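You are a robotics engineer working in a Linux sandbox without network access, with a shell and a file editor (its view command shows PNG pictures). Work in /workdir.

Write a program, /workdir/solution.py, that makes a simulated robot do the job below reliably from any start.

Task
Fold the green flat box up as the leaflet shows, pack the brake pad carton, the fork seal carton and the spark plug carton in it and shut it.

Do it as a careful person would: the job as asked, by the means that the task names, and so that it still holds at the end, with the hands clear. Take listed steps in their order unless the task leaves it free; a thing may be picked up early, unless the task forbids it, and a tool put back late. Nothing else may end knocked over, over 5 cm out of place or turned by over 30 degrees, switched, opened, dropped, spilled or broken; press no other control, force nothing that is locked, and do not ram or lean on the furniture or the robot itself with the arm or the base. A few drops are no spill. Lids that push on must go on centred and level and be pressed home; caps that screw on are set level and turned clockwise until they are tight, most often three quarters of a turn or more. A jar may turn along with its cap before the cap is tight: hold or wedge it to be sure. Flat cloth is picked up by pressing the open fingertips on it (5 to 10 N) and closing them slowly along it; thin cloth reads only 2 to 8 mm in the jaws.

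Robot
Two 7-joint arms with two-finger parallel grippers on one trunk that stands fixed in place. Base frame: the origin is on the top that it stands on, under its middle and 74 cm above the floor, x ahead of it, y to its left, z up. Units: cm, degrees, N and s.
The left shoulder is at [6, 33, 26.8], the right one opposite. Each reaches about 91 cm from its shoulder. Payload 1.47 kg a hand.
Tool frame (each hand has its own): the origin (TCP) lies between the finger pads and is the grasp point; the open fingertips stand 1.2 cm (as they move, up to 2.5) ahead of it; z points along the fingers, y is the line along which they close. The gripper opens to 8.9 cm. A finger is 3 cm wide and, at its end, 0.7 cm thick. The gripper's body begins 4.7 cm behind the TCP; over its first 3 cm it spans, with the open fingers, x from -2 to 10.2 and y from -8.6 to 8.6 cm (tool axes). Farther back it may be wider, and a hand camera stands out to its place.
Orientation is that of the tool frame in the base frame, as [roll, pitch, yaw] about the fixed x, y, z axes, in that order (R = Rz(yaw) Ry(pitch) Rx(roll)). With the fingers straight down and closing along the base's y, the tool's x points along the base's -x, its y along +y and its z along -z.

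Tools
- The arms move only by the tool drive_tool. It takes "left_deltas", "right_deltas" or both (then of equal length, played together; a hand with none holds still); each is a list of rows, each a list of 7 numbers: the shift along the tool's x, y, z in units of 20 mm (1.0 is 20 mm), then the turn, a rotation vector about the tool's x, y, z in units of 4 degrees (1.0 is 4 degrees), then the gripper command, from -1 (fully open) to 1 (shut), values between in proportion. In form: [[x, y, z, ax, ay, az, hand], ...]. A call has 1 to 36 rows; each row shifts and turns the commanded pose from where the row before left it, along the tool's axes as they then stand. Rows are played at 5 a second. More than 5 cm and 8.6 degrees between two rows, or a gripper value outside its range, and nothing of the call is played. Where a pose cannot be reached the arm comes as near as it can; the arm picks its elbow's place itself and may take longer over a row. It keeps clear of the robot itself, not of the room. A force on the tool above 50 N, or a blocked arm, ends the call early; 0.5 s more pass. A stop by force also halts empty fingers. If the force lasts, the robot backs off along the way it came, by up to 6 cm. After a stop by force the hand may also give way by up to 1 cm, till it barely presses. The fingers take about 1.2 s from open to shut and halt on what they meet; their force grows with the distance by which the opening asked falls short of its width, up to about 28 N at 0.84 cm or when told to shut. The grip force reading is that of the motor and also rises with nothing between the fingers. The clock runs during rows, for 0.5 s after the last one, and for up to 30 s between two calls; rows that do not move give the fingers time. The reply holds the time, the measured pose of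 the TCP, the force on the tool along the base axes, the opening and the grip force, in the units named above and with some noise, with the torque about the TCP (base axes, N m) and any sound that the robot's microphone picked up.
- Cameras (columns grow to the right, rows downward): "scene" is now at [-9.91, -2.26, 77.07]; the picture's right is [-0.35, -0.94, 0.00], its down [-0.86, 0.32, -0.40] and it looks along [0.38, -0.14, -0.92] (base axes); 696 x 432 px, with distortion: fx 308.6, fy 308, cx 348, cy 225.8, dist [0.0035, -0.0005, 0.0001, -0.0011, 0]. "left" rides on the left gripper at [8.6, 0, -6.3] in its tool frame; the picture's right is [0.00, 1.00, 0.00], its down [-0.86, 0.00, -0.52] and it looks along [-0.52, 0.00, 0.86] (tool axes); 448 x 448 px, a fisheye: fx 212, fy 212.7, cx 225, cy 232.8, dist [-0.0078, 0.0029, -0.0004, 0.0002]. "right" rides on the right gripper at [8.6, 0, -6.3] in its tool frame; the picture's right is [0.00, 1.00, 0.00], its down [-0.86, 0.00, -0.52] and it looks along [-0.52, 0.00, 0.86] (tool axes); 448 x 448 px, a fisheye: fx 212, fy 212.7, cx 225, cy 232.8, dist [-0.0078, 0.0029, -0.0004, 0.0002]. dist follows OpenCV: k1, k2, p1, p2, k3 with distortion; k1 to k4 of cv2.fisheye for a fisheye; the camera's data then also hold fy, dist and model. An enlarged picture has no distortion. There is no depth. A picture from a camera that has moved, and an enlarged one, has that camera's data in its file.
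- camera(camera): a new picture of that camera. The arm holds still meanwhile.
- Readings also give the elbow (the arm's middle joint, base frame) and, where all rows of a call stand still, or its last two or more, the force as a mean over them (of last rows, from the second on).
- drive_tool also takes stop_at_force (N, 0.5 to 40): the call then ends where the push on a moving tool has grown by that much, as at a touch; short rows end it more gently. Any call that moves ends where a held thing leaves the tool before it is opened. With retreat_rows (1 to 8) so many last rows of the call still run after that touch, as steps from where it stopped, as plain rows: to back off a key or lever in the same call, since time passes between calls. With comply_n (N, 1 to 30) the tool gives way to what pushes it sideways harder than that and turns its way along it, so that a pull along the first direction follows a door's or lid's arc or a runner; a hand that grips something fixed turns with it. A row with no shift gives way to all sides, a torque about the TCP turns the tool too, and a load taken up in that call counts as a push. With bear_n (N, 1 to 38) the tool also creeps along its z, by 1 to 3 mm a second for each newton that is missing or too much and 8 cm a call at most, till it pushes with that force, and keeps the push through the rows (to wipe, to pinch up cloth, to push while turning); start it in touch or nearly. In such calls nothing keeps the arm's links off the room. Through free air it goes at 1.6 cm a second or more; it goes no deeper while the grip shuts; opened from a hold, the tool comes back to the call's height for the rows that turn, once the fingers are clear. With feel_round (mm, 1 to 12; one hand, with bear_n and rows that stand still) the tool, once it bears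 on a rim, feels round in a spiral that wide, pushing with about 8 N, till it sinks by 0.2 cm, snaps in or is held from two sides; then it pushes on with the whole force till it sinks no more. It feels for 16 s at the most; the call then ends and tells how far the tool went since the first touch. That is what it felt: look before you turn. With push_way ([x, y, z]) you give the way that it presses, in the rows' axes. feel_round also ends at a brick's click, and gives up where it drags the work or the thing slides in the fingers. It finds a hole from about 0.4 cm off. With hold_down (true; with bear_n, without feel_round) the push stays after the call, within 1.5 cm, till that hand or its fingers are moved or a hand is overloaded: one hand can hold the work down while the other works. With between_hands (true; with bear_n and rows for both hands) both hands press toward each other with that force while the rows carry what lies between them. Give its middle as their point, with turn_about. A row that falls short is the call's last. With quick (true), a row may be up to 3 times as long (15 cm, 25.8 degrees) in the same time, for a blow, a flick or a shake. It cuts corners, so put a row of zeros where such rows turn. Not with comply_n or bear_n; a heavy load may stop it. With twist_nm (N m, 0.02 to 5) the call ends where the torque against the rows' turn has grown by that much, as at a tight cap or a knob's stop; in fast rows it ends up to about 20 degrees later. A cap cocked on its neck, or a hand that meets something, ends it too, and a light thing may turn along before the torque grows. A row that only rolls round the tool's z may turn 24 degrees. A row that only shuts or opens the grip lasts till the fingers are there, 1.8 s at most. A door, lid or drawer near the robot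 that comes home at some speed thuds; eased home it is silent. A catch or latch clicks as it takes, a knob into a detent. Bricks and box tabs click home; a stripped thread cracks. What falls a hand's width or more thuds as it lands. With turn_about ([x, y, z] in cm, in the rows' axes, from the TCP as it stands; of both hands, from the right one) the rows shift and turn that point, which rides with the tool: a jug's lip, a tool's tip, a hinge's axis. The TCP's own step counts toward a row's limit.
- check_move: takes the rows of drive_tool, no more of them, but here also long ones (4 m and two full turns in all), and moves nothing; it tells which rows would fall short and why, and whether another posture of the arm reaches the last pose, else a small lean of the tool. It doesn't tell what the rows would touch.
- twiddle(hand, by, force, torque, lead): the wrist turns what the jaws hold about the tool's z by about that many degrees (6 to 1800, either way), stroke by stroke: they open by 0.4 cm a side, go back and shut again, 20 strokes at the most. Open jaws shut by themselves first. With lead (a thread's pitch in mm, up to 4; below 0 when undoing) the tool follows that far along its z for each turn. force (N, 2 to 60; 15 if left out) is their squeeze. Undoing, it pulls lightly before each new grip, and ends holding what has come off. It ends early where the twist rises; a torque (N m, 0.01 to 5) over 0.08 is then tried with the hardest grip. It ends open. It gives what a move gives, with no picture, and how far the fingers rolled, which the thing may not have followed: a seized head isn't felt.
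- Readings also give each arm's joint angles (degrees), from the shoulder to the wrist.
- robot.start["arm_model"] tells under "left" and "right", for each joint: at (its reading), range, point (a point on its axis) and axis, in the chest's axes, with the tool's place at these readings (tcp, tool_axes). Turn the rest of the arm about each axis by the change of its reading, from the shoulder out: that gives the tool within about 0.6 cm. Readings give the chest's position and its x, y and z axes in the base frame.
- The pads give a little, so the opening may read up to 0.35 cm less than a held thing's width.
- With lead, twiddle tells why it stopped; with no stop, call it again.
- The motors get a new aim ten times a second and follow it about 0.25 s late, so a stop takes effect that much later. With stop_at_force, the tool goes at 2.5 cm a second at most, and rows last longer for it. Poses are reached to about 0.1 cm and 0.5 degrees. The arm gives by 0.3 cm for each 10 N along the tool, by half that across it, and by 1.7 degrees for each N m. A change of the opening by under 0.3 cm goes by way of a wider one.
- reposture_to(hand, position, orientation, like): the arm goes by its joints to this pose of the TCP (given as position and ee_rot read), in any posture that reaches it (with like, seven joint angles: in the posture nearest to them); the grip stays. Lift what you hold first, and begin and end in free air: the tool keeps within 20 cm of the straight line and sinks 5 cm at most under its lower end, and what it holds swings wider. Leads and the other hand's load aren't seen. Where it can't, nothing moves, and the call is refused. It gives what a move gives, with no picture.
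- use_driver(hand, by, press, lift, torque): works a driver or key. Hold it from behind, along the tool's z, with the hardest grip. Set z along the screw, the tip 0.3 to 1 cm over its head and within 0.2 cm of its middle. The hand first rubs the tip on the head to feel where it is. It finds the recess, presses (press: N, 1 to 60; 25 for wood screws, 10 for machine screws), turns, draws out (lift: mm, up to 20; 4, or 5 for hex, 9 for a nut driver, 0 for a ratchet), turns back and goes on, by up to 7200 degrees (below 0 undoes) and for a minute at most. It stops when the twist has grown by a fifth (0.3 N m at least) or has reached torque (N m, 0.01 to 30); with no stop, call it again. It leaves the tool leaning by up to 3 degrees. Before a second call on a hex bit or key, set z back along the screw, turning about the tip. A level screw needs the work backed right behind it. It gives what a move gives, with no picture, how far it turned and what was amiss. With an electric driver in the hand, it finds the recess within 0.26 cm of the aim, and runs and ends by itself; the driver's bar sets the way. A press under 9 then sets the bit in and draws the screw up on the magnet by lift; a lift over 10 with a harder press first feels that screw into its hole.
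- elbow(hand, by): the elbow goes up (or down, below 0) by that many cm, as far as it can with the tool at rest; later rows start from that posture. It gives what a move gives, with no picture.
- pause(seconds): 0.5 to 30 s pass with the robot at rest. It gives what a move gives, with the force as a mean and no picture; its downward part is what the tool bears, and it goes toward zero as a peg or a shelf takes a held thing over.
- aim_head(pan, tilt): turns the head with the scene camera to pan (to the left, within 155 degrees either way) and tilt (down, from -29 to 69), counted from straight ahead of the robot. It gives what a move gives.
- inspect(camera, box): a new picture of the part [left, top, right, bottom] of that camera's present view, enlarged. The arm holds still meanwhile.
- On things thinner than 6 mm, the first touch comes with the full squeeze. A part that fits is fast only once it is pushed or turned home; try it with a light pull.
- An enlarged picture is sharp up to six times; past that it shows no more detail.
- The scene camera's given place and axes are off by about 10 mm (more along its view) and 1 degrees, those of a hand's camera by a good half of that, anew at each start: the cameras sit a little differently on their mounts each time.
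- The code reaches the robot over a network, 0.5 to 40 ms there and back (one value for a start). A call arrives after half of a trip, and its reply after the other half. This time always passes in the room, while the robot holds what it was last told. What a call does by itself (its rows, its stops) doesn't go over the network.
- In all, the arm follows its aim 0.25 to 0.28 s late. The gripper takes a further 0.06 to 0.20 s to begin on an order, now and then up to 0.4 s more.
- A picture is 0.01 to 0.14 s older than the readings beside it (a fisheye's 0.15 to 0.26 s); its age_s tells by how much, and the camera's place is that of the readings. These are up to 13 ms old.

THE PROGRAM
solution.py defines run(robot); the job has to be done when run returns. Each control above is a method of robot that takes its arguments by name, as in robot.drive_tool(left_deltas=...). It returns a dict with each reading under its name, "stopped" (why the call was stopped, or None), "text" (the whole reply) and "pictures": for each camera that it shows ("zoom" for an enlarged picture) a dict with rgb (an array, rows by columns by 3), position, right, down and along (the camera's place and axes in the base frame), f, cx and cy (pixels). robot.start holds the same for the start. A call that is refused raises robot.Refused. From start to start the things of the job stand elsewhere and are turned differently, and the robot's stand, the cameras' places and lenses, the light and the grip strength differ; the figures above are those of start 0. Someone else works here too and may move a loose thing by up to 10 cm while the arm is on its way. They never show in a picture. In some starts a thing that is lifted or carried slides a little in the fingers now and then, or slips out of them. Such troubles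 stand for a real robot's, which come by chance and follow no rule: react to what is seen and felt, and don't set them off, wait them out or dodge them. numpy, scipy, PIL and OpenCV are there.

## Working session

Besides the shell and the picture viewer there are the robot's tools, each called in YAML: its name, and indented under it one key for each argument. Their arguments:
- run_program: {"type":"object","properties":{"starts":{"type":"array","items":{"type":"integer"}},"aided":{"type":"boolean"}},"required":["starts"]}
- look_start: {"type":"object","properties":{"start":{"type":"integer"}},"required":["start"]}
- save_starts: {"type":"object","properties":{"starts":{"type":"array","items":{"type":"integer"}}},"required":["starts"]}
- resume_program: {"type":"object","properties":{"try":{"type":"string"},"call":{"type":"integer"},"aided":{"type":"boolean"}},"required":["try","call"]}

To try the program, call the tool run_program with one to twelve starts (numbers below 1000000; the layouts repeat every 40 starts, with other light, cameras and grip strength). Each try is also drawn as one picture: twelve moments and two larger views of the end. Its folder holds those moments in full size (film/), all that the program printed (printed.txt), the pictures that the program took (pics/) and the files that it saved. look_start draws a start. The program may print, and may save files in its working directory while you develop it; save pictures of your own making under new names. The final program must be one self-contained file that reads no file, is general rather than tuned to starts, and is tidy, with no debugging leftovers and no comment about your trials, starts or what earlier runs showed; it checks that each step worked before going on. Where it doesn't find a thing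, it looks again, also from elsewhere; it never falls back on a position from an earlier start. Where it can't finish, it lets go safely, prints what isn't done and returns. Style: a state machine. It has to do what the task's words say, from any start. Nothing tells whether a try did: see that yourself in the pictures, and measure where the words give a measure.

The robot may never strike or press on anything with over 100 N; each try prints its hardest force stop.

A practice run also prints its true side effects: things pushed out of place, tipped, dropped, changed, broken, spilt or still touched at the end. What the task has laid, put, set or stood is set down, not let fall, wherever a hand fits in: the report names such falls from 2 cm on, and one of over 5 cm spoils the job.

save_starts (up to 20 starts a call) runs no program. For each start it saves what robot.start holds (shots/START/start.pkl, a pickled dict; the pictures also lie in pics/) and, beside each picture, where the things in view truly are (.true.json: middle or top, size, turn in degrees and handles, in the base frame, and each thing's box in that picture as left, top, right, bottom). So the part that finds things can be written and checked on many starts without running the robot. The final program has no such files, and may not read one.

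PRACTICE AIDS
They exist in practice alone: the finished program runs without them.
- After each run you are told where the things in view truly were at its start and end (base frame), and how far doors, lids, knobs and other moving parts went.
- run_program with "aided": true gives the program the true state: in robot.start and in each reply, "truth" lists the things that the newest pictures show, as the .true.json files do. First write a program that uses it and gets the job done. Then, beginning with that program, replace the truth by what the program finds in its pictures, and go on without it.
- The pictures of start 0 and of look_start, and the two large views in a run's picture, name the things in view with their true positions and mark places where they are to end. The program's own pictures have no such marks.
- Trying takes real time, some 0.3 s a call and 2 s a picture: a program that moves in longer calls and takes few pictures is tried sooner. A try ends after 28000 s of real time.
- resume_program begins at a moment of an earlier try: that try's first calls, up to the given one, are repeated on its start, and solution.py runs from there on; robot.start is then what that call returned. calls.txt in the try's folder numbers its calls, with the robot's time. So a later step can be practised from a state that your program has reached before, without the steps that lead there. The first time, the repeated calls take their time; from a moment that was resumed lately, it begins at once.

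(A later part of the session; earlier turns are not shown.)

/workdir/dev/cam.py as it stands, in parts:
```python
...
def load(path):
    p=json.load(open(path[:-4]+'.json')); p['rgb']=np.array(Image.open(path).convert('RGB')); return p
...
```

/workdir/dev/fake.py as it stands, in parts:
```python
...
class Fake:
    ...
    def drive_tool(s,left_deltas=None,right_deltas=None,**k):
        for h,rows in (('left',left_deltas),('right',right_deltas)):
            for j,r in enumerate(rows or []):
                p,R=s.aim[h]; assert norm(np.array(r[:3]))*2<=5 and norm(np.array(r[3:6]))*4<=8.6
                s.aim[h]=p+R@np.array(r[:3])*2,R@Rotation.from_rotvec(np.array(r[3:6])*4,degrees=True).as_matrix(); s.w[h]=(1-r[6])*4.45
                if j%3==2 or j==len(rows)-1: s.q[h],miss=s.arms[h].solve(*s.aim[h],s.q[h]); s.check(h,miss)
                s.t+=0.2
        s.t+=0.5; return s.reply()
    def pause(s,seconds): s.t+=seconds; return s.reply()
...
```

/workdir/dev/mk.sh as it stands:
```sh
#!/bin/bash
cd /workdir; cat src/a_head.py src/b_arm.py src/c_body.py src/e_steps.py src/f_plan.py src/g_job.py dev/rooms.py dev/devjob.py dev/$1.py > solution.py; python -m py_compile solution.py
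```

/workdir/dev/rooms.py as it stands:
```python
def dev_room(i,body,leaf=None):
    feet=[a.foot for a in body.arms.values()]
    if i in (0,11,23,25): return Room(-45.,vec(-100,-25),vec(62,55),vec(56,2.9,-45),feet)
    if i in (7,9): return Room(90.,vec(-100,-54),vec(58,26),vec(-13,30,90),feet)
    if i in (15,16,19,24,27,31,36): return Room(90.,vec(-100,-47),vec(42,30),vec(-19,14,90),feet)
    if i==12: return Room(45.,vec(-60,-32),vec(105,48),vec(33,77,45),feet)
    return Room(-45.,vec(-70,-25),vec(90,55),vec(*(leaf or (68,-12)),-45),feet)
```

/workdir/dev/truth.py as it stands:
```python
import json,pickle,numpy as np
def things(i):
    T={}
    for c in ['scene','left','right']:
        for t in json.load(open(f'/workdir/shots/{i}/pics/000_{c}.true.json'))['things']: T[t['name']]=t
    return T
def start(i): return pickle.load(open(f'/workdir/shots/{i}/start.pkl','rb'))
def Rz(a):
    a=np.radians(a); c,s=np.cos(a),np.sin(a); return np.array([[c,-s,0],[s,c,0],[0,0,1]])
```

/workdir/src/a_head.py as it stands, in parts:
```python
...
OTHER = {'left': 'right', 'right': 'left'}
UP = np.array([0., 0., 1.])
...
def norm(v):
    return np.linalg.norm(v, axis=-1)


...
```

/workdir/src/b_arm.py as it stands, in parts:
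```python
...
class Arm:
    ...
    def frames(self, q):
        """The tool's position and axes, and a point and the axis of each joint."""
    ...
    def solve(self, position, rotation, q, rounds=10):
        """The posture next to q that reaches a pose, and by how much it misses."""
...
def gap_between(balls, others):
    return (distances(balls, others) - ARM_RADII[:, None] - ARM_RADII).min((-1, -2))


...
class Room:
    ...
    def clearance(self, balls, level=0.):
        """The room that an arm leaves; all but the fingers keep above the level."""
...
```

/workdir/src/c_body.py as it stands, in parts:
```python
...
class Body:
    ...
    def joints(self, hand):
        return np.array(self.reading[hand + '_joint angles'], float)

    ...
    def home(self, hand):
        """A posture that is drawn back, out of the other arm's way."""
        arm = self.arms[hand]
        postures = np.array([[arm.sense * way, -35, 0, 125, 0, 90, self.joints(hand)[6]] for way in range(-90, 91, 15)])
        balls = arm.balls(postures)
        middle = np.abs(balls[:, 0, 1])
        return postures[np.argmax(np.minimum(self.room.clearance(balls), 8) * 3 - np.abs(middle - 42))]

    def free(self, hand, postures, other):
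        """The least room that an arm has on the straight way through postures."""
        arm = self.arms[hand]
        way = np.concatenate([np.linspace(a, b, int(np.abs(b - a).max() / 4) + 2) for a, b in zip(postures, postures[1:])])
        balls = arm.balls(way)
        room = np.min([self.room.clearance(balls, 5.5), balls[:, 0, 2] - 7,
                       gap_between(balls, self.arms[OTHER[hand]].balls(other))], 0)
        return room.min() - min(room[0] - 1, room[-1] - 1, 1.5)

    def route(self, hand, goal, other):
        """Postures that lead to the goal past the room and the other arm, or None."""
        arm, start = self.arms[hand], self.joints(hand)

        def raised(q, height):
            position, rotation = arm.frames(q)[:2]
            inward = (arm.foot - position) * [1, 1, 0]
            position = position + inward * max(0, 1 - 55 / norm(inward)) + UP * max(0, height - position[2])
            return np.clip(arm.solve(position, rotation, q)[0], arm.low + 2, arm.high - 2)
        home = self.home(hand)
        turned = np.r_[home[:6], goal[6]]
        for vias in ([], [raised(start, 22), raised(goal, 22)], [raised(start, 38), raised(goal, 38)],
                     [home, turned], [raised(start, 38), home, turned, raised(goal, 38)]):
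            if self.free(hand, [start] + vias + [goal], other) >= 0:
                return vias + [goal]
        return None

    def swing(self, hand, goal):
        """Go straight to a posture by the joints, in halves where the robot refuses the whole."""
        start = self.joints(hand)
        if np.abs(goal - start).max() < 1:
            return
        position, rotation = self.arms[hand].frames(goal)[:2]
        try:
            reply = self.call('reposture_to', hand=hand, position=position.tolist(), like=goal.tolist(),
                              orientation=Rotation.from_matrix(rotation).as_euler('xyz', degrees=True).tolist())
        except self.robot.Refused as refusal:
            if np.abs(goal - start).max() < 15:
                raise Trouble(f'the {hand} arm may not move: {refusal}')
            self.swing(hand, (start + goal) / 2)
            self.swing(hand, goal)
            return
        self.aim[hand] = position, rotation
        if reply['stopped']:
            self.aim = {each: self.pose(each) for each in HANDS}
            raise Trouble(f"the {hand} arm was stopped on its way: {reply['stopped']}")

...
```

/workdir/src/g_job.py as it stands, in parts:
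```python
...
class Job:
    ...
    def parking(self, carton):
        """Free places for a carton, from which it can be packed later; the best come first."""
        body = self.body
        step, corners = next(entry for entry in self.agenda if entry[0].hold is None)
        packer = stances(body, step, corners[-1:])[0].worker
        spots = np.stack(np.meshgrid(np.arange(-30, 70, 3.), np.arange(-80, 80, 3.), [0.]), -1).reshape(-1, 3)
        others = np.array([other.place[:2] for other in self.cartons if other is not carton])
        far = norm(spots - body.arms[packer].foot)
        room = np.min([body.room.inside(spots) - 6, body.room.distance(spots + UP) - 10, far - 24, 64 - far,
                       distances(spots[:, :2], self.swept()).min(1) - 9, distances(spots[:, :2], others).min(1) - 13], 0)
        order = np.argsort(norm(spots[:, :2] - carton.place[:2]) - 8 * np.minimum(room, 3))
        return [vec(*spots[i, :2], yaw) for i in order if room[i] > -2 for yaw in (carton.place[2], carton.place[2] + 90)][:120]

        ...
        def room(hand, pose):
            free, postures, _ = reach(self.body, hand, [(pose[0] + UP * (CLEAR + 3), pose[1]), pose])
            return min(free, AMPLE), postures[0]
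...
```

```bash
cd /workdir; export OMP_NUM_THREADS=1 OPENBLAS_NUM_THREADS=1; python - <<'EOF'
import re
p='src/c_body.py'; s=open(p).read()
a=s.index('    def free(self'); b=s.index('    def swing(self')
new='''    def free(self, hand, postures, other):
        """The room that an arm has in postures, with the other arm in its posture."""
        balls = self.arms[hand].balls(postures)
        return np.min([self.room.clearance(balls, 5.5), balls[:, 0, 2] - 7,
                       gap_between(balls, self.arms[OTHER[hand]].balls(other))], 0)

    def route(self, hand, goal, other):
        """Postures that lead to the goal past the room and the other arm, or None."""
        arm, ends = self.arms[hand], np.array([self.joints(hand), goal])
        position, rotation = arm.frames(ends)[:2]
        inward = (arm.foot - position) * [1, 1, 0]
        inward *= np.maximum(0, 1 - 55 / norm(inward))[:, None]
        vias = [arm.solve(position + inward + UP * np.maximum(0, height - position[:, 2:]), rotation, ends)[0]
                for height in (22, 38)]
        vias += [[[way, back, 0, elbow, 0, wrist, ends[:, 6].mean()]
                  for way in np.r_[ends[:, 0], np.linspace(*ends[:, 0], 5)[1:-1], self.home(hand)[0]]
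                  for back, elbow, wrist in ((-35, 125, 90), (-55, 150, 80), (-20, 60, 100))]]
        vias = np.clip(np.concatenate(vias), arm.low + 2, arm.high - 2)
        nodes = np.r_[ends, vias[self.free(hand, vias, other) > 1.5]]
        need = np.minimum(self.free(hand, nodes, other) - 1, 1.5)
        lengths = np.abs(nodes[:, None] - nodes).max(-1) + 25
        while True:
            before, way = dijkstra(lengths, indices=0, return_predecessors=True)[1], [1]
            if before[1] < 0:
                return None
            while way[0]:
                way.insert(0, before[way[0]])
            blocked = [(a, b) for a, b in zip(way, way[1:]) if min(need[a], need[b]) > self.free(
                hand, np.linspace(nodes[a], nodes[b], int(lengths[a, b] / 4)), other).min()]
            if not blocked:
                return list(nodes[way[1:]])
            for a, b in blocked:
                lengths[a, b] = lengths[b, a] = 0

'''
open(p,'w').write(s[:a]+new+s[b:])
p='src/g_job.py'; s=open(p).read()
s=s.replace("np.arange(-30, 70, 3.), np.arange(-80, 80, 3.)","np.arange(0, 70, 3.), np.arange(-80, 80, 3.)")
open(p,'w').write(s)
EOF
python dev/fake.py 8 31
```

```text
start 8 [ 45. -57. -42.] chart 0s: b[45.  4.] f[27.  7.] s[39. 19.] ->[ 36. -42. -42.]. RS. ->[ 36. -42. -82.] LS. RFE. RBE. ->[  36.  -24. -142.] LFE. LBE. FW. LLW. RLW. LF C L. | done 12 robot 490s calls 194 cpu 37s []
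start 31 [30. 19. 92.] chart 0s: b[ 27. -53.] s[ 12. -59.] ->[39. 15. 92.]. RS. ->[ 27.   9. 192.] LS. LFE. RBE. ->[ 33.  -6. 162.] RFE. LBE. FW. LLW. ->[ 33.  15. 192.] RLW. LF. C L. | done 12 robot 505s calls 198 cpu 40s [('fold C', 'right', 27.9, -1.7, 0.0, 5)]
```

```bash
cd /workdir; dev/mk.sh r1
```

```text
(no output)
```

run_program:
  starts: [8]
  aided: true

```text
start 8: the program ran to its end; ended at 184 s after 140 calls; force stops 2, the hardest at 50 N; side effects: none; picture: runs/038_start8/film.png
truly, at the start (base frame, cm): green flat box middle [45.3, -57.2, 0.2], turned -42.0 degrees; brake pad carton middle [38.1, -23.2, 1.1], turned 88.0 degrees; green flat box inside top [45.4, -57.1, 0.3], turned -42.0 degrees; fork seal carton middle [49.4, -25.4, 1.0], turned -25.0 degrees; spark plug carton middle [31.3, -40.5, 1.2], turned 74.0 degrees; green flat box inner wall middle [34.6, -69.1, 0.2], turned to 0.0 degrees (shut 90.0, open 0.0); green flat box left front ear middle [29.2, -57.1, 0.2], turned to -0.0 degrees (shut 90.0, open 0.0); green flat box wall top middle [36.4, -67.1, 0.2], turned to -0.0 degrees (shut 90.0, open 0.0); green flat box front wall middle [38.2, -65.1, 0.2], turned to -0.0 degrees (shut 90.0, open 0.0); box leaflet middle [75.3, -17.6, 13.3], turned -45.0 degrees; green flat box left lid wing middle [51.1, -34.3, 0.2], turned to 0.0 degrees (shut 90.0, open 0.0); green flat box left side middle [36.3, -49.1, 0.2], turned to 0.0 degrees (shut 90.0, open 0.0); green flat box right front ear middle [47.0, -73.3, 0.2], turned to -0.0 degrees (shut 90.0, open 0.0); green flat box left back ear middle [43.4, -41.3, 0.2], turned to 0.0 degrees (shut 90.0, open 0.0); green flat box lid flap middle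 [65.6, -34.8, 0.2], turned to 0.0 degrees (shut 90.0, open 0.0)
truly, at the end (base frame, cm): green flat box middle [36.2, -42.6, 0.2], turned -83.0 degrees; brake pad carton middle [45.3, 3.9, 1.1], turned 88.0 degrees; green flat box inside top [36.4, -42.6, 0.3], turned -83.0 degrees; fork seal carton middle [26.9, 7.1, 1.0], turned -25.0 degrees; spark plug carton middle [38.9, 18.9, 1.2], turned 74.0 degrees; green flat box right side middle [37.5, -52.6, 2.5], turned to 79.6 degrees (shut 90.0, open 0.0); green flat box left side middle [34.7, -30.6, 0.2], turned to 0.6 degrees (shut 90.0, open 0.0); green flat box front wall middle [25.7, -44.0, 0.2], turned to 0.1 degrees (shut 90.0, open 0.0); green flat box right front ear middle [26.8, -54.0, 2.5], turned to -0.4 degrees (shut 90.0, open 0.0); green flat box right back ear middle [47.9, -51.3, 2.5], turned to -0.4 degrees (shut 90.0, open 0.0); green flat box back wall middle [46.7, -41.3, 0.2], turned to 0.0 degrees (shut 90.0, open 0.0); green flat box left front ear middle [24.0, -32.0, 0.2], turned to 0.3 degrees (shut 90.0, open 0.0); green flat box left back ear middle [45.1, -29.3, 0.2], turned to 0.4 degrees (shut 90.0, open 0.0); green flat box wall top middle [23.0, -44.3, 0.2], turned to -0.1 degrees (shut 90.0, open 0.0); green flat box inner wall middle [20.3, -44.7, 0.2], turned to -0.0 degrees (shut 90.0, open 0.0); green flat box lid middle [56.7, -40.0, 0.2], turned to -0.0 degrees (shut 90.0, open 0.0)
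truly, parts that move: green flat box inner wall turns from 90 (shut) to 0 (open) degrees: 0 at the start, -0.1 to 0 on the way, -0 at the end; green flat box left front ear turns from 90 (shut) to 0 (open) degrees: -0 at the start, -0 to 0.4 on the way, 0.3 at the end; green flat box wall top turns from 90 (shut) to 0 (open) degrees: -0 at the start, -0.1 to -0 on the way, -0.1 at the end; green flat box front wall turns from 90 (shut) to 0 (open) degrees: -0 at the start, -0 to 0.3 on the way, 0.1 at the end; green flat box left lid wing turns from 90 (shut) to 0 (open) degrees: 0 at the start, 0 to 0.1 on the way, 0.1 at the end; green flat box left side turns from 90 (shut) to 0 (open) degrees: 0 at the start, 0 to 7.6 on the way, 0.6 at the end; green flat box right front ear turns from 90 (shut) to 0 (open) degrees: -0 at the start, -8 to 0.3 on the way, -0.4 at the end; green flat box left back ear turns from 90 (shut) to 0 (open) degrees: 0 at the start, 0 to 0.5 on the way, 0.4 at the end
 ]
t21 == clear_way right side [ 45.3 -57.2 -42. ]
   weight [-0.3 -0.4 -1. ]
t46 == clear_way right side [ 45.3 -57.2 -42. ]
   weight [ 0.3  1.  -0.5]
t66 == slide right side [ 45.3 -57.2 -42. ]
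   STOP stopped in row 8 (right hand): the force on the tool passed its limit at 50 N (the readings are from after the
t83 == slide right side [ 39.1 -46.1 -43. ]
t94 == fold right side [ 36.6 -42.8 -43. ]
  edge     t112 r tip[15.32  0.14  0.01] F[ 0.7 -0.6  1.6] H[-1.  1. 20.] w0.0 | [36.7, -43.0, 0.2] -43 t0 
  bitten   t117 r tip[14.91  0.04 -0.  ] F[12.9 -0.4  5.5] H[-4.  1. 22.] w0.0 | [36.5, -42.9, 0.2] -43 t0 
  lift 11  t118 r tip[14.94  0.02  0.67] F[15.4  0.7 -0.6] H[-7.  1. 22.] w0.0 | [36.4, -42.9, 0.2] -43 t0 RS=9
  lift 22  t119 r tip[14.75 -0.01  1.47] F[14.3 -0.9 -0.1] H[-6.  2. 23.] w0.0 | [36.4, -42.8, 0.2] -43 t0 RS=19
  lift 33  t120 r tip[14.32 -0.01  2.43] F[13.1 -1.7  2.1] H[-6.  2. 24.] w0.0 | [36.4, -42.8, 0.2] -43 t0 RS=32
  let go   t123 r tip[16.68  0.02  3.27] F[ 0.1 -0.3 -0.1] H[-6.  2. 23.] w0.0 | [36.4, -42.8, 0.2] -43 t0 RS=12
  lifted   t128 r tip[7.71 0.21 2.62] F[1.5 1.1 4.8] H[-7.  2. 23.] w0.0 | [36.4, -42.8, 0.2] -43 t0 RS=134
  held     t133 r tip[7.55 0.18 2.45] F[5.7 2.1 4. ] H[-6.  2. 22.] w0.0 | [36.4, -42.9, 0.2] -43 t0 RBE=-8 RFE=-8 RS=138
  left     t135 r tip[12.85  0.19  8.82] F[ 0.9  0.  -0.9] H[-6.  2. 23.] w0.0 | [36.4, -42.9, 0.2] -43 t0 RS=80
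t135 == slide left side [ 36.46 -42.67 -43.  ]
t149 == fold left side [ 36. -42. -82.]
  edge     t172 l tip[-15.31   0.38   0.  ] F[-3.6 -0.5  8.7] H[-0.  1. 20.] w0.01 | [36.0, -42.0, 0.2] -82 t0 RS=80
  bitten   t174 l tip[-14.85   0.47  -0.01] F[-13.7  -0.5   4.6] H[ 3.  0. 19.] w0.01 | [36.1, -42.1, 0.2] -82 t0 RS=80
  lift 11  t175 l tip[-15.06   0.47   0.49] F[-9.9  0.6 -1.6] H[ 4.  2. 19.] w0.01 | [36.1, -42.1, 0.2] -82 t0 LS=7 RS=80
   STOP stopped in row 1 (right hand): the force on the tool passed its limit at 50 N (the readings are from after the
  lift 22  t179 l tip[-14.41   0.57   1.28] F[ 0.6 -0.6  0.6] H[-0. -1.  4.] w0.01 | [36.2, -42.6, 0.2] -83 t0 RS=80
  let go   t181 l tip[-16.68   0.33   2.22] F[ 0.4 -0.5 -0.9] H[ 0. -0.  3.] w0.01 | [36.2, -42.6, 0.2] -83 t0 RS=80
fold: the left side did not come off the table
not done: left side
not done: left front ear
not done: right front ear
not done: left back ear
not done: right back ear
not done: front wall
not done: left lid wing
not done: right lid wing
not done: lid flap
not done: cartons
not done: lid
```

```bash
cd /workdir; cat runs/038_start8/printed.txt | head -20; sed -n 40,145p runs/038_start8/calls.txt | cut -c1-260
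```

```text
t0 == clear_way right side [ 45.3 -57.2 -42. ]
   weight [ 0.4 -0.1 -1. ]
t21 == clear_way right side [ 45.3 -57.2 -42. ]
   weight [-0.3 -0.4 -1. ]
t46 == clear_way right side [ 45.3 -57.2 -42. ]
   weight [ 0.3  1.  -0.5]
t66 == slide right side [ 45.3 -57.2 -42. ]
   STOP stopped in row 8 (right hand): the force on the tool passed its limit at 50 N (the readings are from after the
t83 == slide right side [ 39.1 -46.1 -43. ]
t94 == fold right side [ 36.6 -42.8 -43. ]
  edge     t112 r tip[15.32  0.14  0.01] F[ 0.7 -0.6  1.6] H[-1.  1. 20.] w0.0 | [36.7, -43.0, 0.2] -43 t0 
  bitten   t117 r tip[14.91  0.04 -0.  ] F[12.9 -0.4  5.5] H[-4.  1. 22.] w0.0 | [36.5, -42.9, 0.2] -43 t0 
  lift 11  t118 r tip[14.94  0.02  0.67] F[15.4  0.7 -0.6] H[-7.  1. 22.] w0.0 | [36.4, -42.9, 0.2] -43 t0 RS=9
  lift 22  t119 r tip[14.75 -0.01  1.47] F[14.3 -0.9 -0.1] H[-6.  2. 23.] w0.0 | [36.4, -42.8, 0.2] -43 t0 RS=19
  lift 33  t120 r tip[14.32 -0.01  2.43] F[13.1 -1.7  2.1] H[-6.  2. 24.] w0.0 | [36.4, -42.8, 0.2] -43 t0 RS=32
  let go   t123 r tip[16.68  0.02  3.27] F[ 0.1 -0.3 -0.1] H[-6.  2. 23.] w0.0 | [36.4, -42.8, 0.2] -43 t0 RS=12
  lifted   t128 r tip[7.71 0.21 2.62] F[1.5 1.1 4.8] H[-7.  2. 23.] w0.0 | [36.4, -42.8, 0.2] -43 t0 RS=134
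  held     t133 r tip[7.55 0.18 2.45] F[5.7 2.1 4. ] H[-6.  2. 22.] w0.0 | [36.4, -42.9, 0.2] -43 t0 RBE=-8 RFE=-8 RS=138
  left     t135 r tip[12.85  0.19  8.82] F[ 0.9  0.  -0.9] H[-6.  2. 23.] w0.0 | [36.4, -42.9, 0.2] -43 t0 RS=80
t135 == slide left side [ 36.46 -42.67 -43.  ]
40 65.5 s drive_tool
41 67.8 s reposture_to
42 69.6 s reposture_to
43 69.6 s camera
44 72.0 s drive_tool
45 73.1 s drive_tool
46 73.9 s drive_tool
47 74.6 s drive_tool
48 75.4 s drive_tool
49 76.1 s drive_tool
50 78.3 s drive_tool
51 80.4 s drive_tool
52 81.1 s drive_tool
53 81.9 s drive_tool
54 83.2 s drive_tool
55 83.3 s camera
56 84.5 s reposture_to
57 84.6 s camera
58 85.9 s drive_tool
59 86.9 s drive_tool
60 87.7 s drive_tool
61 88.4 s drive_tool
62 89.2 s drive_tool
63 89.9 s drive_tool
64 90.7 s drive_tool
65 92.2 s drive_tool
66 93.6 s drive_tool
67 93.6 s camera
68 97.3 s reposture_to
69 100.6 s reposture_to
70 100.7 s camera
71 100.7 s camera
72 103.4 s drive_tool
73 104.6 s drive_tool
74 105.3 s drive_tool
75 106.1 s drive_tool
76 106.8 s drive_tool
77 107.6 s drive_tool
78 108.3 s drive_tool
79 109.7 s drive_tool
80 110.6 s drive_tool
81 111.4 s drive_tool
82 112.5 s drive_tool
83 113.3 s drive_tool
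84 114.1 s drive_tool
85 114.8 s drive_tool
86 115.6 s drive_tool
87 116.3 s drive_tool
88 117.1 s drive_tool
89 118.0 s drive_tool
90 119.0 s drive_tool
91 120.0 s drive_tool
92 120.7 s drive_tool
93 122.2 s pause
94 123.2 s drive_tool
95 124.3 s drive_tool
96 127.9 s drive_tool
97 128.7 s drive_tool
98 133.2 s pause
99 135.4 s drive_tool
100 137.6 s drive_tool
101 139.2 s reposture_to
102 139.2 s camera
103 143.0 s drive_tool
104 145.8 s drive_tool
105 147.9 s drive_tool
106 149.1 s drive_tool
107 149.1 s camera
108 153.7 s reposture_to
109 155.1 s reposture_to
110 155.2 s camera
111 155.2 s camera
112 158.4 s drive_tool
113 159.3 s drive_tool
114 160.1 s drive_tool
115 160.8 s drive_tool
116 161.6 s drive_tool
117 162.3 s drive_tool
118 163.1 s drive_tool
119 163.8 s drive_tool
120 164.6 s drive_tool
121 165.3 s drive_tool
122 166.1 s drive_tool
123 166.8 s drive_tool
124 167.6 s drive_tool
125 168.4 s drive_tool
126 169.7 s drive_tool
127 170.7 s drive_tool
128 171.8 s drive_tool
129 172.6 s drive_tool
130 173.3 s drive_tool
131 174.1 s drive_tool
132 175.1 s drive_tool
133 176.0 s drive_tool
134 176.8 s drive_tool
135 177.7 s drive_tool
136 178.7 s drive_tool
137 180.2 s pause
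138 181.2 s drive_tool
139 182.5 s drive_tool
140 183.7 s drive_tool
```

View /workdir/runs/038_start8/film.png

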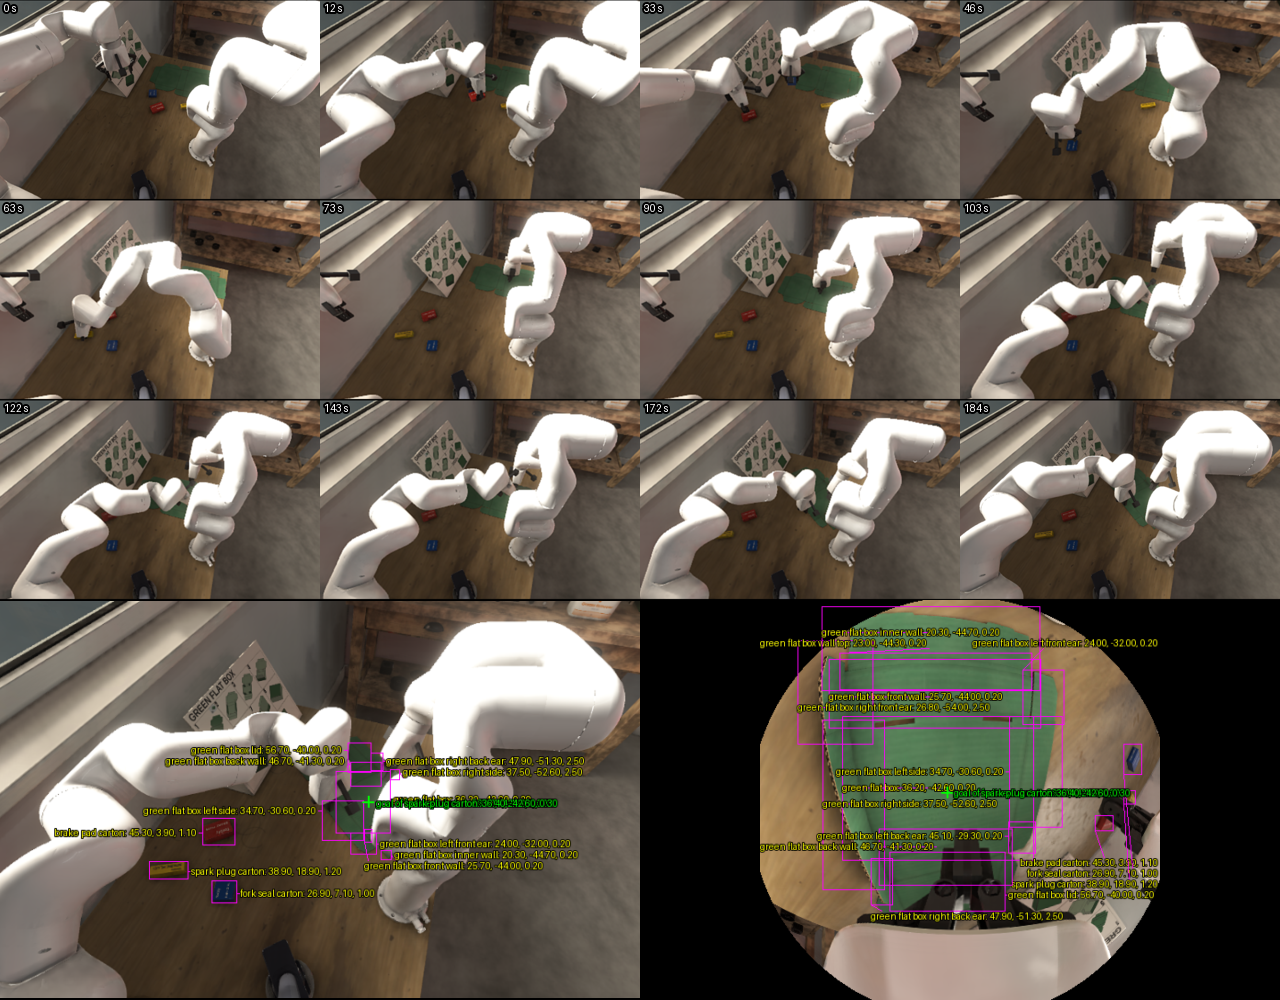

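```bash
cd /workdir; cat dev/probe.py dev/p1.py; ls runs/038_start8; python - <<'EOF'
import pickle,glob
for f in sorted(glob.glob('/workdir/runs/038_start8/shot*.pkl'))[-3:]:
    d=pickle.load(open(f,'rb')); print(f,{k:v for k,v in d['reading'].items() if k not in('arm_model','text')})
EOF
```

```text
np.set_printoptions(precision=2, suppress=True, linewidth=220)
class St: pass
class P:
    def __init__(s,robot):
        s.body=s.b=Body(robot); s.T={}; s.note(robot.start); call=s.b.call; s.stance=St(); s.slack=np.zeros(3)
        def c(tool,**k):
            r=call(tool,**k); s.note(r)
            if r.get('stopped'): print('   STOP',r['stopped'][:110])
            if r.get('sound'): print('   SOUND',r['sound'])
            return r
        s.b.call=c; s.locate()
    def note(s,r):
        for t in r.get('truth') or []: s.T[t['name']]=t
    def locate(s):
        t=s.T['green flat box']; s.place=vec(*t['centre'][:2],t['yaw'])
    def placed(s,p): return to_base(s.place,p[0]),turn(UP,s.place[2])@p[1],p[2]
    def go(s,h,poses,step=1.,add=0,**k):
        return s.b.move(h,[(q[0]+add,q[1],q[2]) for q in map(s.placed,poses)],step,**k)
    def work(s,poses,step=1.): return s.go(s.stance.worker,poses,step,s.slack)
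    def tip(s,h=None):
        h=h or s.stance.worker; p,R=s.b.pose(h); return from_base(s.place,p+R[:,2]*finger_length(s.b.opening(h)))
    def jump(s,h,pose):
        p,R,w=s.placed(pose); arm=s.b.arms[h]; q,miss=arm.solve(p,R,arm.guess(p,R)); s.b.swing(h,q); s.b.move(h,[(p,R,w)])
    def see(s,h,side=90,at=(0,5,36)):
        R=attitude(side,31,side+180); s.jump(h,(vec(*at)-8.6*R[:,0]+6.3*R[:,2],R,None)); s.b.call('camera',camera=h); s.locate()
    def hold(s,h,at,R,F=22):
        drop=1.5*abs(R[2,0])+TIP*abs(R[2,1]); s.jump(h,fingers_at(vec(*at)+UP*CLEAR,R))
        s.go(h,[fingers_at(vec(*at)+UP*(drop+0.5),R)],3); s.go(h,[fingers_at(vec(*at)+UP*(drop-0.4),R)]); s.b.press(h,[(-UP,F),((1,0,0),0),((0,1,0),0)])
    def angles(s):
        b=s.T['green flat box']; ab=lambda n:''.join(w[0] for w in n[15:].split()).upper()
        return f"{b['centre']} {b['yaw']:.0f} t{b['tilt']} "+' '.join(f"{ab(n)}={t['now']:.0f}" for n,t in sorted(s.T.items()) if 'now' in t and abs(t['now'])>0.9)
    def log(s,tag):
        h=s.stance.worker; R=turn(UP,-s.place[2])
        print(f"{tag:9s} t{s.b.reading['clock']:.0f} tip{s.tip()} F{(R@s.b.force(h)).round(1)} H{(R@s.b.force(OTHER[h])).round(0)} w{s.b.opening(h)} |",s.angles())
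def run(robot):
    p=P(robot,'right'); b=p.b; p.see(0)
    k=Compass(p,(9.65,0),0.,4.8); a=2.8; w=8.4; t0=-2.2
    p.jump(k.pose(a,t0,w,6)); k.go([(a,t0,w,0.8)],3); k.log('near')
    k.add=b.lag(p.h); k.go([(a,t0,w,-0.3)]); k.log('down')
    b.press(p.h,[(-UP,22)]); k.log('press')
    k.add=b.aim[p.h][0]-p.placed(k.pose(a,t0,w))[0]; print(k.add)
    for i in range(3):
        A,B,F,ww,tau,M=k.state(); share=0.5+M/F[1]/(ww+TIP); print('share B',share)
        if 0.08<share<0.25: break
        t0+=(share-0.16)*2.5; k.go([(a,t0,w)]); k.log('level')
    for w in (7.6,7.1,6.6):
        k.go([(a,t0,w)]); k.log(f'w {w}')
    over=1.0
    for th in (8,16,24,34,45):
        e=k.edge(th)-vec(-a-TIP,CARD); k.go([(a,azimuth(e),norm(e)-TIP-over)]); k.log(f'th {th}')
    b.call('pause',seconds=2); k.log('held')
    e=k.edge(20)-vec(-a-TIP,CARD); k.go([(a,azimuth(e),norm(e)-TIP+0.5),(a,0,8.)]); k.log('back')
calls.txt
film
film.png
pics
printed.txt
shot000.pkl
shot001.pkl
shot002.pkl
shot003.pkl
shot004.pkl
shot005.pkl
shot006.pkl
shot007.pkl
shot008.pkl
shot009.pkl
shot010.pkl
shot011.pkl
shot012.pkl
shot013.pkl
shot014.pkl
shot015.pkl
solution.py
/workdir/runs/038_start8/shot013.pkl {'stopped': None, 'clock': 149.1, 'left_position': [34.3, -40.18, 11.37], 'left_ee_rot': [-180.0, -28.0, -68.5], 'left_force': [-0.3, 0.7, -0.6], 'left_torque': [-0.02, 0.01, 0.02], 'left_gripper_width': 0.01, 'left_finger_force': 21.2, 'left_joint angles': [60.3, 54.3, 13.6, 66.2, -17.8, 33.1, 9.6], 'left_elbow': [18.08, 8.89, 39.91], 'right_position': [34.39, -52.31, 11.5], 'right_ee_rot': [-180.0, 0.1, -171.9], 'right_force': [-0.4, -1.5, -0.8], 'right_torque': [0.04, 0.01, -0.01], 'right_gripper_width': 3.48, 'right_finger_force': 0.0, 'right_joint angles': [-29.1, -13.9, -5.3, 152.0, -1.8, 41.7, 139.0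], 'right_elbow': [3.9, -32.43, 56.47], 'chest position': [0.0, 0.02, 26.79], 'chest axes': [[1.0, 0.0, 0.0], [0.0, 1.0, 0.0], [0.0, 0.0, 1.0]], 'head pan, tilt': [-26.0, 54.8], 'taken': '', "left joints allow a turn about the tool's z of": [200.0, -190.0], 'left_mean force': [0.08, 0.03, 0.13], 'right_mean force': [0.06, 0.05, 0.22], "right joints allow a turn about the tool's z of": [40.0, -360.0], 'stops so far': '1, the hardest at 50 N', 'stopped in row 8 (right hand)': 'the force on the tool passed its limit at 50 N (the readings are from after the stop); the commanded pose is now the measured one'}
/workdir/runs/038_start8/shot014.pkl {'stopped': None, 'clock': 155.1, 'left_position': [33.76, -25.84, 11.41], 'left_ee_rot': [179.9, 0.2, -172.2], 'left_force': [-0.4, -0.1, 0.3], 'left_torque': [-0.01, 0.02, 0.04], 'left_gripper_width': 0.01, 'left_finger_force': 21.3, 'left_joint angles': [50.6, 44.0, 21.1, 75.0, -16.4, 63.9, -98.7], 'left_elbow': [20.0, 13.24, 44.24], 'right_position': [36.42, -44.85, 11.54], 'right_ee_rot': [158.0, 0.1, -172.0], 'right_force': [-0.1, 0.3, -0.2], 'right_torque': [0.02, -0.02, 0.04], 'right_gripper_width': 3.48, 'right_finger_force': 0.1, 'right_joint angles': [-59.8, -7.3, 28.0, 143.4, 23.3, 60.0, 124.8], 'right_elbow': [8.69, -32.6, 56.46], 'chest position': [0.0, 0.02, 26.79], 'chest axes': [[1.0, 0.0, 0.0], [0.0, 1.0, 0.0], [0.0, 0.0, 1.0]], 'head pan, tilt': [-26.0, 54.8], 'taken': '', "left joints allow a turn about the tool's z of": [200.0, -190.0], 'left_mean force': [0.08, 0.03, 0.13], 'right_mean force': [0.06, 0.05, 0.22], "right joints allow a turn about the tool's z of": [40.0, -360.0], 'stops so far': '1, the hardest at 50 N', 'stopped in row 8 (right hand)': 'the force on the tool passed its limit at 50 N (the readings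 are from after the stop); the commanded pose is now the measured one'}
/workdir/runs/038_start8/shot015.pkl {'stopped': None, 'clock': 155.1, 'left_position': [33.76, -25.84, 11.41], 'left_ee_rot': [179.9, 0.2, -172.2], 'left_force': [-0.4, -0.1, 0.3], 'left_torque': [-0.01, 0.02, 0.04], 'left_gripper_width': 0.01, 'left_finger_force': 21.3, 'left_joint angles': [50.6, 44.0, 21.1, 75.0, -16.4, 63.9, -98.7], 'left_elbow': [20.0, 13.24, 44.24], 'right_position': [36.42, -44.85, 11.54], 'right_ee_rot': [158.0, 0.1, -172.0], 'right_force': [-0.1, 0.3, -0.2], 'right_torque': [0.02, -0.02, 0.04], 'right_gripper_width': 3.48, 'right_finger_force': 0.1, 'right_joint angles': [-59.8, -7.3, 28.0, 143.4, 23.3, 60.0, 124.8], 'right_elbow': [8.69, -32.6, 56.46], 'chest position': [0.0, 0.02, 26.79], 'chest axes': [[1.0, 0.0, 0.0], [0.0, 1.0, 0.0], [0.0, 0.0, 1.0]], 'head pan, tilt': [-26.0, 54.8], 'taken': '', "left joints allow a turn about the tool's z of": [200.0, -190.0], 'left_mean force': [0.08, 0.03, 0.13], 'right_mean force': [0.06, 0.05, 0.22], "right joints allow a turn about the tool's z of": [40.0, -360.0], 'stops so far': '1, the hardest at 50 N', 'stopped in row 8 (right hand)': 'the force on the tool passed its limit at 50 N (the readings are from after the stop); the commanded pose is now the measured one'}
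```

```bash
cd /workdir; cat > dev/mkp.sh <<'EOF'
#!/bin/bash
cd /workdir; cat src/a_head.py src/b_arm.py src/c_body.py src/e_steps.py dev/probe.py dev/$1.py > solution.py; python -m py_compile solution.py
EOF
chmod +x dev/mkp.sh; cat > dev/p3.py <<'EOF'
def run(robot):
    def show(r):
        print(r['clock'],*[f"{k}={r[k]}" for k in ('right_position','right_ee_rot','right_force','right_torque','right_gripper_width','right_finger_force','right_joint angles','left_position','left_force')],r.get('stopped'))
    show(robot.start)
    for i in range(3): show(robot.pause(seconds=0.5))
    for i in range(6): show(robot.drive_tool(left_deltas=[[0,0,-0.15,0,0,0,1]]))
    print(robot.pause(seconds=0.5)['text'])
EOF
dev/mkp.sh p3
```

```text
(no output)
```

resume_program:
  try: "runs/038_start8"
  call: 132
  aided: true

```text
start 8: the program ran to its end; ended at 183 s after 10 calls; force stops 0; side effects: order box is still touched; picture: runs/039_start8/film.png
truly, at the start (base frame, cm): green flat box middle [45.3, -57.2, 0.2], turned -42.0 degrees; brake pad carton middle [38.1, -23.2, 1.1], turned 88.0 degrees; green flat box inside top [45.4, -57.1, 0.3], turned -42.0 degrees; fork seal carton middle [49.4, -25.4, 1.0], turned -25.0 degrees; spark plug carton middle [31.3, -40.5, 1.2], turned 74.0 degrees; green flat box inner wall middle [34.6, -69.1, 0.2], turned to 0.0 degrees (shut 90.0, open 0.0); green flat box left front ear middle [29.2, -57.1, 0.2], turned to -0.0 degrees (shut 90.0, open 0.0); green flat box wall top middle [36.4, -67.1, 0.2], turned to -0.0 degrees (shut 90.0, open 0.0); green flat box front wall middle [38.2, -65.1, 0.2], turned to -0.0 degrees (shut 90.0, open 0.0); box leaflet middle [75.3, -17.6, 13.3],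 turned -45.0 degrees; green flat box left lid wing middle [51.1, -34.3, 0.2], turned to 0.0 degrees (shut 90.0, open 0.0); green flat box left side middle [36.3, -49.1, 0.2], turned to 0.0 degrees (shut 90.0, open 0.0); green flat box right front ear middle [47.0, -73.3, 0.2], turned to -0.0 degrees (shut 90.0, open 0.0); green flat box left back ear middle [43.4, -41.3, 0.2], turned to 0.0 degrees (shut 90.0, open 0.0); green flat box lid flap middle [65.6, -34.8, 0.2], turned to 0.0 degrees (shut 90.0, open 0.0)
truly, at the end (base frame, cm): green flat box middle [35.3, -41.0, 0.2], turned -43.0 degrees; brake pad carton middle [45.3, 3.8, 1.1], turned 88.0 degrees; green flat box inside top [35.5, -40.9, 0.3], turned -43.0 degrees; fork seal carton middle [26.9, 7.0, 1.0], turned -25.0 degrees; spark plug carton middle [38.9, 18.9, 1.2], turned 74.0 degrees; green flat box left back ear middle [33.8, -25.1, 0.2], turned to 0.0 degrees (shut 90.0, open 0.0); green flat box right side middle [44.1, -49.3, 0.2], turned to 0.4 degrees (shut 90.0, open 0.0); green flat box front wall middle [28.1, -48.7, 0.2], turned to 0.2 degrees (shut 90.0, open 0.0); green flat box left side middle [26.6, -32.7, 0.2], turned to 0.0 degrees (shut 90.0, open 0.0); green flat box back wall middle [42.6, -33.3, 0.2], turned to 0.0 degrees (shut 90.0, open 0.0); green flat box wall top middle [26.2, -50.7, 0.2], turned to -0.1 degrees (shut 90.0, open 0.0); green flat box right front ear middle [36.7, -57.1, 0.2], turned to 0.2 degrees (shut 90.0, open 0.0); green flat box left lid wing middle [41.7, -18.2, 0.2], turned to 0.0 degrees (shut 90.0, open 0.0); green flat box inner wall middle [24.3, -52.6, 0.2], turned to -0.1 degrees (shut 90.0, open 0.0); green flat box right back ear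 middle [51.3, -41.6, 0.2], turned to 0.4 degrees (shut 90.0, open 0.0); green flat box lid middle [49.5, -26.0, 0.2], turned to -0.0 degrees (shut 90.0, open 0.0)
truly, parts that move: green flat box inner wall turns from 90 (shut) to 0 (open) degrees: 0 at the start, -0.1 to 0 on the way, -0.1 at the end; green flat box left front ear turns from 90 (shut) to 0 (open) degrees: -0 at the start, -0 to 0.4 on the way, 0.3 at the end; green flat box wall top turns from 90 (shut) to 0 (open) degrees: -0 at the start, -0.1 to -0 on the way, -0.1 at the end; green flat box front wall turns from 90 (shut) to 0 (open) degrees: -0 at the start, -0 to 0.4 on the way, 0.2 at the end; green flat box left lid wing turns from 90 (shut) to 0 (open) degrees: 0 at the start, 0 to 0 on the way, 0 at the end; green flat box left side turns from 90 (shut) to 0 (open) degrees: 0 at the start, 0 to 0.5 on the way, 0 at the end; green flat box right front ear turns from 90 (shut) to 0 (open) degrees: -0 at the start, -0 to 0.3 on the way, 0.2 at the end; green flat box left back ear turns from 90 (shut) to 0 (open) degrees: 0 at the start, 0 to 0.5 on the way, 0 at the end
.9, 147.1, 20.9, 40.9, 124.2] left_position=[34.27, -27.88, 3.96] left_force=[0.2, 0.2, -0.7] None
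179.4 right_position=[36.4, -44.96, 2.61] right_ee_rot=[158.6, 0.5, -172.2] right_force=[3.2, -0.3, 18.5] right_torque=[0.05, -0.01, -0.03] right_gripper_width=0.0 right_finger_force=23.0 right_joint angles=[-57.4, 7.9, 26.9, 147.1, 20.9, 40.9, 124.2] left_position=[34.29, -27.82, 4.3] left_force=[-0.1, 0.0, -0.1] None
180.1 right_position=[36.39, -44.96, 2.61] right_ee_rot=[158.6, 0.5, -172.2] right_force=[3.6, -1.0, 19.2] right_torque=[0.09, 0.04, -0.03] right_gripper_width=0.0 right_finger_force=22.3 right_joint angles=[-57.4, 7.9, 26.9, 147.1, 20.9, 40.9, 124.2] left_position=[34.26, -27.77, 4.51] left_force=[-0.1, -0.1, 0.2] None
180.9 right_position=[36.39, -44.96, 2.61] right_ee_rot=[158.6, 0.5, -172.2] right_force=[1.9, -0.5, 18.0] right_torque=[0.11, -0.02, 0.0] right_gripper_width=0.0 right_finger_force=22.3 right_joint angles=[-57.4, 7.9, 26.9, 147.1, 20.9, 40.9, 124.2] left_position=[34.28, -27.78, 4.86] left_force=[1.5, -0.1, 0.1] None
181.7 right_position=[36.39, -44.96, 2.61] right_ee_rot=[158.6, 0.5, -172.2] right_force=[3.3, -0.3, 18.8] right_torque=[0.06, 0.0, 0.0] right_gripper_width=0.0 right_finger_force=22.1 right_joint angles=[-57.4, 7.9, 26.9, 147.1, 20.9, 40.9, 124.2] left_position=[34.25, -27.93, 5.23] left_force=[-0.2, 0.6, -0.3] None
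182.4 right_position=[36.39, -44.96, 2.61] right_ee_rot=[158.6, 0.5, -172.2] right_force=[3.0, -0.7, 18.8] right_torque=[0.05, -0.01, -0.04] right_gripper_width=0.0 right_finger_force=22.3 right_joint angles=[-57.4, 7.9, 26.9, 147.1, 20.9, 40.9, 124.2] left_position=[34.23, -27.94, 5.43] left_force=[0.3, -0.4, 0.1] None
clock: 183.4
left_position: [34.23, -27.93, 5.4]
left_ee_rot: [180.0, 0.1, -171.9]
left_force: [-0.2, -0.7, -0.9]
left_mean force: [-0.04, 0.05, 0.32]
left_torque: [0.0, 0.03, 0.0]
left_gripper_width: 0.0
left_finger_force: 22.7
left_joint angles: [52.8, 53.2, 19.8, 69.0, -18.1, 60.7, -97.9]
left_elbow: [20.68, 11.02, 40.64]
right_position: [36.39, -44.96, 2.61]
right_ee_rot: [158.6, 0.5, -172.2]
right_force: [3.3, -0.8, 18.9]
right_mean force: [3.4, -0.64, 18.49]
right_torque: [0.03, 0.04, -0.01]
right_gripper_width: 0.0
right_finger_force: 22.3
right_joint angles: [-57.4, 7.9, 26.9, 147.1, 20.9, 40.9, 124.2]
right_elbow: [12.45, -38.66, 55.44]
chest position: [0.0, 0.03, 26.79]
chest axes: [[1.0, 0.0, 0.0002], [0.0, 1.0, -0.0003], [-0.0002, 0.0003, 1.0]]
head pan, tilt: [-26.0, 54.8]
```

```bash
cd /workdir; cut -c1-330 runs/039_start8/printed.txt | head -5; ls runs/039_start8 runs/039_start8/film; cat runs/039_start8/calls.txt | sed -n '1,3p;44,60p;128,135p'; for d in runs/0[23]*; do grep -l "limit at" $d/printed.txt; done
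```

```text
174.8 right_position=[36.4, -44.96, 2.61] right_ee_rot=[158.6, 0.5, -172.2] right_force=[3.4, -1.3, 18.3] right_torque=[0.06, 0.0, 0.01] right_gripper_width=0.0 right_finger_force=22.4 right_joint angles=[-57.4, 7.9, 26.9, 147.1, 20.9, 40.9, 124.2] left_position=[34.23, -27.91, 3.52] left_force=[-0.2, -0.5, 0.5] None
175.8 right_position=[36.4, -44.96, 2.61] right_ee_rot=[158.6, 0.5, -172.2] right_force=[2.7, -1.1, 18.1] right_torque=[0.1, 0.0, -0.02] right_gripper_width=0.0 right_finger_force=22.7 right_joint angles=[-57.4, 7.9, 26.9, 147.1, 20.9, 40.9, 124.2] left_position=[34.25, -27.91, 3.52] left_force=[0.5, 0.3, 0.5] None
176.9 right_position=[36.4, -44.96, 2.61] right_ee_rot=[158.6, 0.5, -172.2] right_force=[3.6, -0.8, 18.9] right_torque=[0.03, -0.01, -0.03] right_gripper_width=0.0 right_finger_force=22.3 right_joint angles=[-57.4, 7.9, 26.9, 147.1, 20.9, 40.9, 124.2] left_position=[34.25, -27.91, 3.52] left_force=[0.6, -0.8, -0.3] None
177.9 right_position=[36.4, -44.96, 2.61] right_ee_rot=[158.6, 0.5, -172.2] right_force=[4.2, 0.2, 18.0] right_torque=[0.05, 0.0, -0.04] right_gripper_width=0.0 right_finger_force=22.9 right_joint angles=[-57.4, 7.9, 26.9, 147.1, 20.9, 40.9, 124.2] left_position=[34.25, -27.91, 3.52] left_force=[0.3, 0.1, -0.1] None
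178.6 right_position=[36.4, -44.96, 2.61] right_ee_rot=[158.6, 0.5, -172.2] right_force=[3.6, -1.6, 19.4] right_torque=[0.06, 0.03, -0.01] right_gripper_width=0.0 right_finger_force=22.6 right_joint angles=[-57.4, 7.9, 26.9, 147.1, 20.9, 40.9, 124.2] left_position=[34.27, -27.88, 3.96] left_force=[0.2, 0.2, -0.7] None
runs/039_start8:
calls.txt
film
film.png
printed.txt
solution.py

runs/039_start8/film:
00_0s.png
01_17s.png
02_34s.png
03_52s.png
04_64s.png
05_79s.png
06_90s.png
07_107s.png
08_120s.png
09_146s.png
10_162s.png
11_183s.png
1 3.2 s reposture_to
2 3.3 s camera
3 4.7 s drive_tool
44 73.0 s drive_tool
45 74.2 s drive_tool
46 74.9 s drive_tool
47 75.7 s drive_tool
48 76.4 s drive_tool
49 77.2 s drive_tool
50 79.3 s drive_tool
51 81.5 s drive_tool
52 82.2 s drive_tool
53 83.0 s drive_tool
54 84.3 s drive_tool
55 84.4 s camera
56 85.7 s reposture_to
57 85.7 s camera
58 87.1 s drive_tool
59 88.0 s drive_tool
60 88.8 s drive_tool
128 171.6 s drive_tool
129 172.3 s drive_tool
130 173.1 s drive_tool
131 173.8 s drive_tool
132 174.8 s drive_tool
133 175.8 s pause
134 176.9 s pause
135 177.9 s pause
runs/020_start31/printed.txt
runs/033_start8/printed.txt
runs/038_start8/printed.txt
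```

```bash
cd /workdir; grep -B4 -A3 "limit at" runs/020_start31/printed.txt | cut -c1-250; echo; grep -B5 -A3 "limit at" runs/033_start8/printed.txt | cut -c1-250; python - <<'EOF'
import pickle,glob
for f in sorted(glob.glob('/workdir/runs/038_start8/shot*.pkl'))[6:10]:
    d=pickle.load(open(f,'rb')); print(f,{k:v for k,v in d['reading'].items() if k.startswith('right_') or k=='clock'})
EOF
```

```text
  STOP stopped in row 3 (left hand): the force on the tool passed its limit at 52 N (the readings are from after the stop); the commanded pose is now the measured one
hold F [ 0.49 -0.2 ] 6.0 LS 0.0 Fp 0.2 tip [-14.78   8.  ]
down F [0.58 3.1 ] 5.5 LS 0.0 Fp -3.1 tip [-15.01   0.01]
push F [-7.39  2.4 ] 5.5 LS 0.1 Fp -2.4 tip [-14.41   0.03]

press      A[-2.74  0.29] B[ 6.14 -0.18] F[-7. 21.] M-64 w8.89 g12.3 tau-3.0 | [45.4, -57.3, 0.2] -42 t0 
[ 0.08 -0.02 -1.53]
share B 0.1806024179469899
w 7.6      A[-2.35  0.25] B[5.55 0.  ] F[-3.6 21. ] M-23 w7.91 g10.1 tau-1.8 | [45.6, -57.5, 0.2] -42 t0 
w 7.1      A[-2.09  0.25] B[5.33 0.03] F[ 4.2 15.8] M-48 w7.43 g10.5 tau-1.7 | [45.7, -57.6, 0.2] -42 t0 
   STOP stopped in row 1 (right hand): the force on the tool passed its limit at 50 N (the readings are from after the
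w 6.6      A[-1.71  0.28] B[4.77 0.03] F[-0.5  3.9] M-19 w6.49 g0.3 tau-2.2 | [45.3, -57.1, 0.2] -42 t0 
th 8       A[-2.35 -0.16] B[4.83 0.26] F[ 4.9 13.5] M-41 w7.19 g14.3 tau3.3 | [45.3, -57.1, 0.2] -42 t0 RS=1
th 16      A[-2.56 -0.6 ] B[4.17 0.34] F[0.3 9.6] M9 w6.8 g4.3 tau8.0 | [44.9, -56.6, 0.2] -42 t0 
/workdir/runs/038_start8/shot006.pkl {'clock': 69.6, 'right_position': [49.31, -52.73, 11.72], 'right_ee_rot': [179.9, 0.1, -31.6], 'right_force': [0.4, -0.1, 1.0], 'right_torque': [0.0, 0.01, 0.0], 'right_gripper_width': 3.34, 'right_finger_force': 0.1, 'right_joint angles': [-22.9, 9.7, -1.6, 124.6, 0.2, 45.8, 7.0], 'right_elbow': [15.41, -36.88, 54.89], 'right_mean force': [-0.14, -0.02, 0.25]}
/workdir/runs/038_start8/shot007.pkl {'clock': 83.2, 'right_position': [41.46, -39.57, 11.67], 'right_ee_rot': [-180.0, -1.1, -31.7], 'right_force': [0.6, 0.9, 1.3], 'right_torque': [-0.02, 0.01, 0.01], 'right_gripper_width': 0.0, 'right_finger_force': 22.7, 'right_joint angles': [-11.8, -11.3, 1.5, 149.4, -0.2, 40.8, 21.5], 'right_elbow': [5.62, -32.76, 56.46], 'right_mean force': [-0.14, -0.02, 0.25]}
/workdir/runs/038_start8/shot008.pkl {'clock': 84.5, 'right_position': [43.2, -41.73, 11.78], 'right_ee_rot': [-180.0, 0.0, -21.5], 'right_force': [0.1, 0.1, 0.2], 'right_torque': [0.0, -0.01, 0.01], 'right_gripper_width': 0.0, 'right_finger_force': 22.9, 'right_joint angles': [-12.0, -6.7, -1.2, 144.3, -0.2, 42.4, 8.4], 'right_elbow': [7.54, -33.52, 56.62], 'right_mean force': [-0.14, -0.02, 0.25]}
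/workdir/runs/038_start8/shot009.pkl {'clock': 93.6, 'right_position': [39.42, -37.66, 11.28], 'right_ee_rot': [180.0, -0.1, -21.5], 'right_force': [0.0, -0.1, -0.1], 'right_torque': [-0.01, -0.03, -0.02], 'right_gripper_width': 0.0, 'right_finger_force': 22.0, 'right_joint angles': [-8.4, -14.7, 0.5, 153.2, 0.2, 41.4, 13.5], 'right_elbow': [3.81, -32.71, 56.73], 'right_mean force': [-0.14, -0.02, 0.25]}
```

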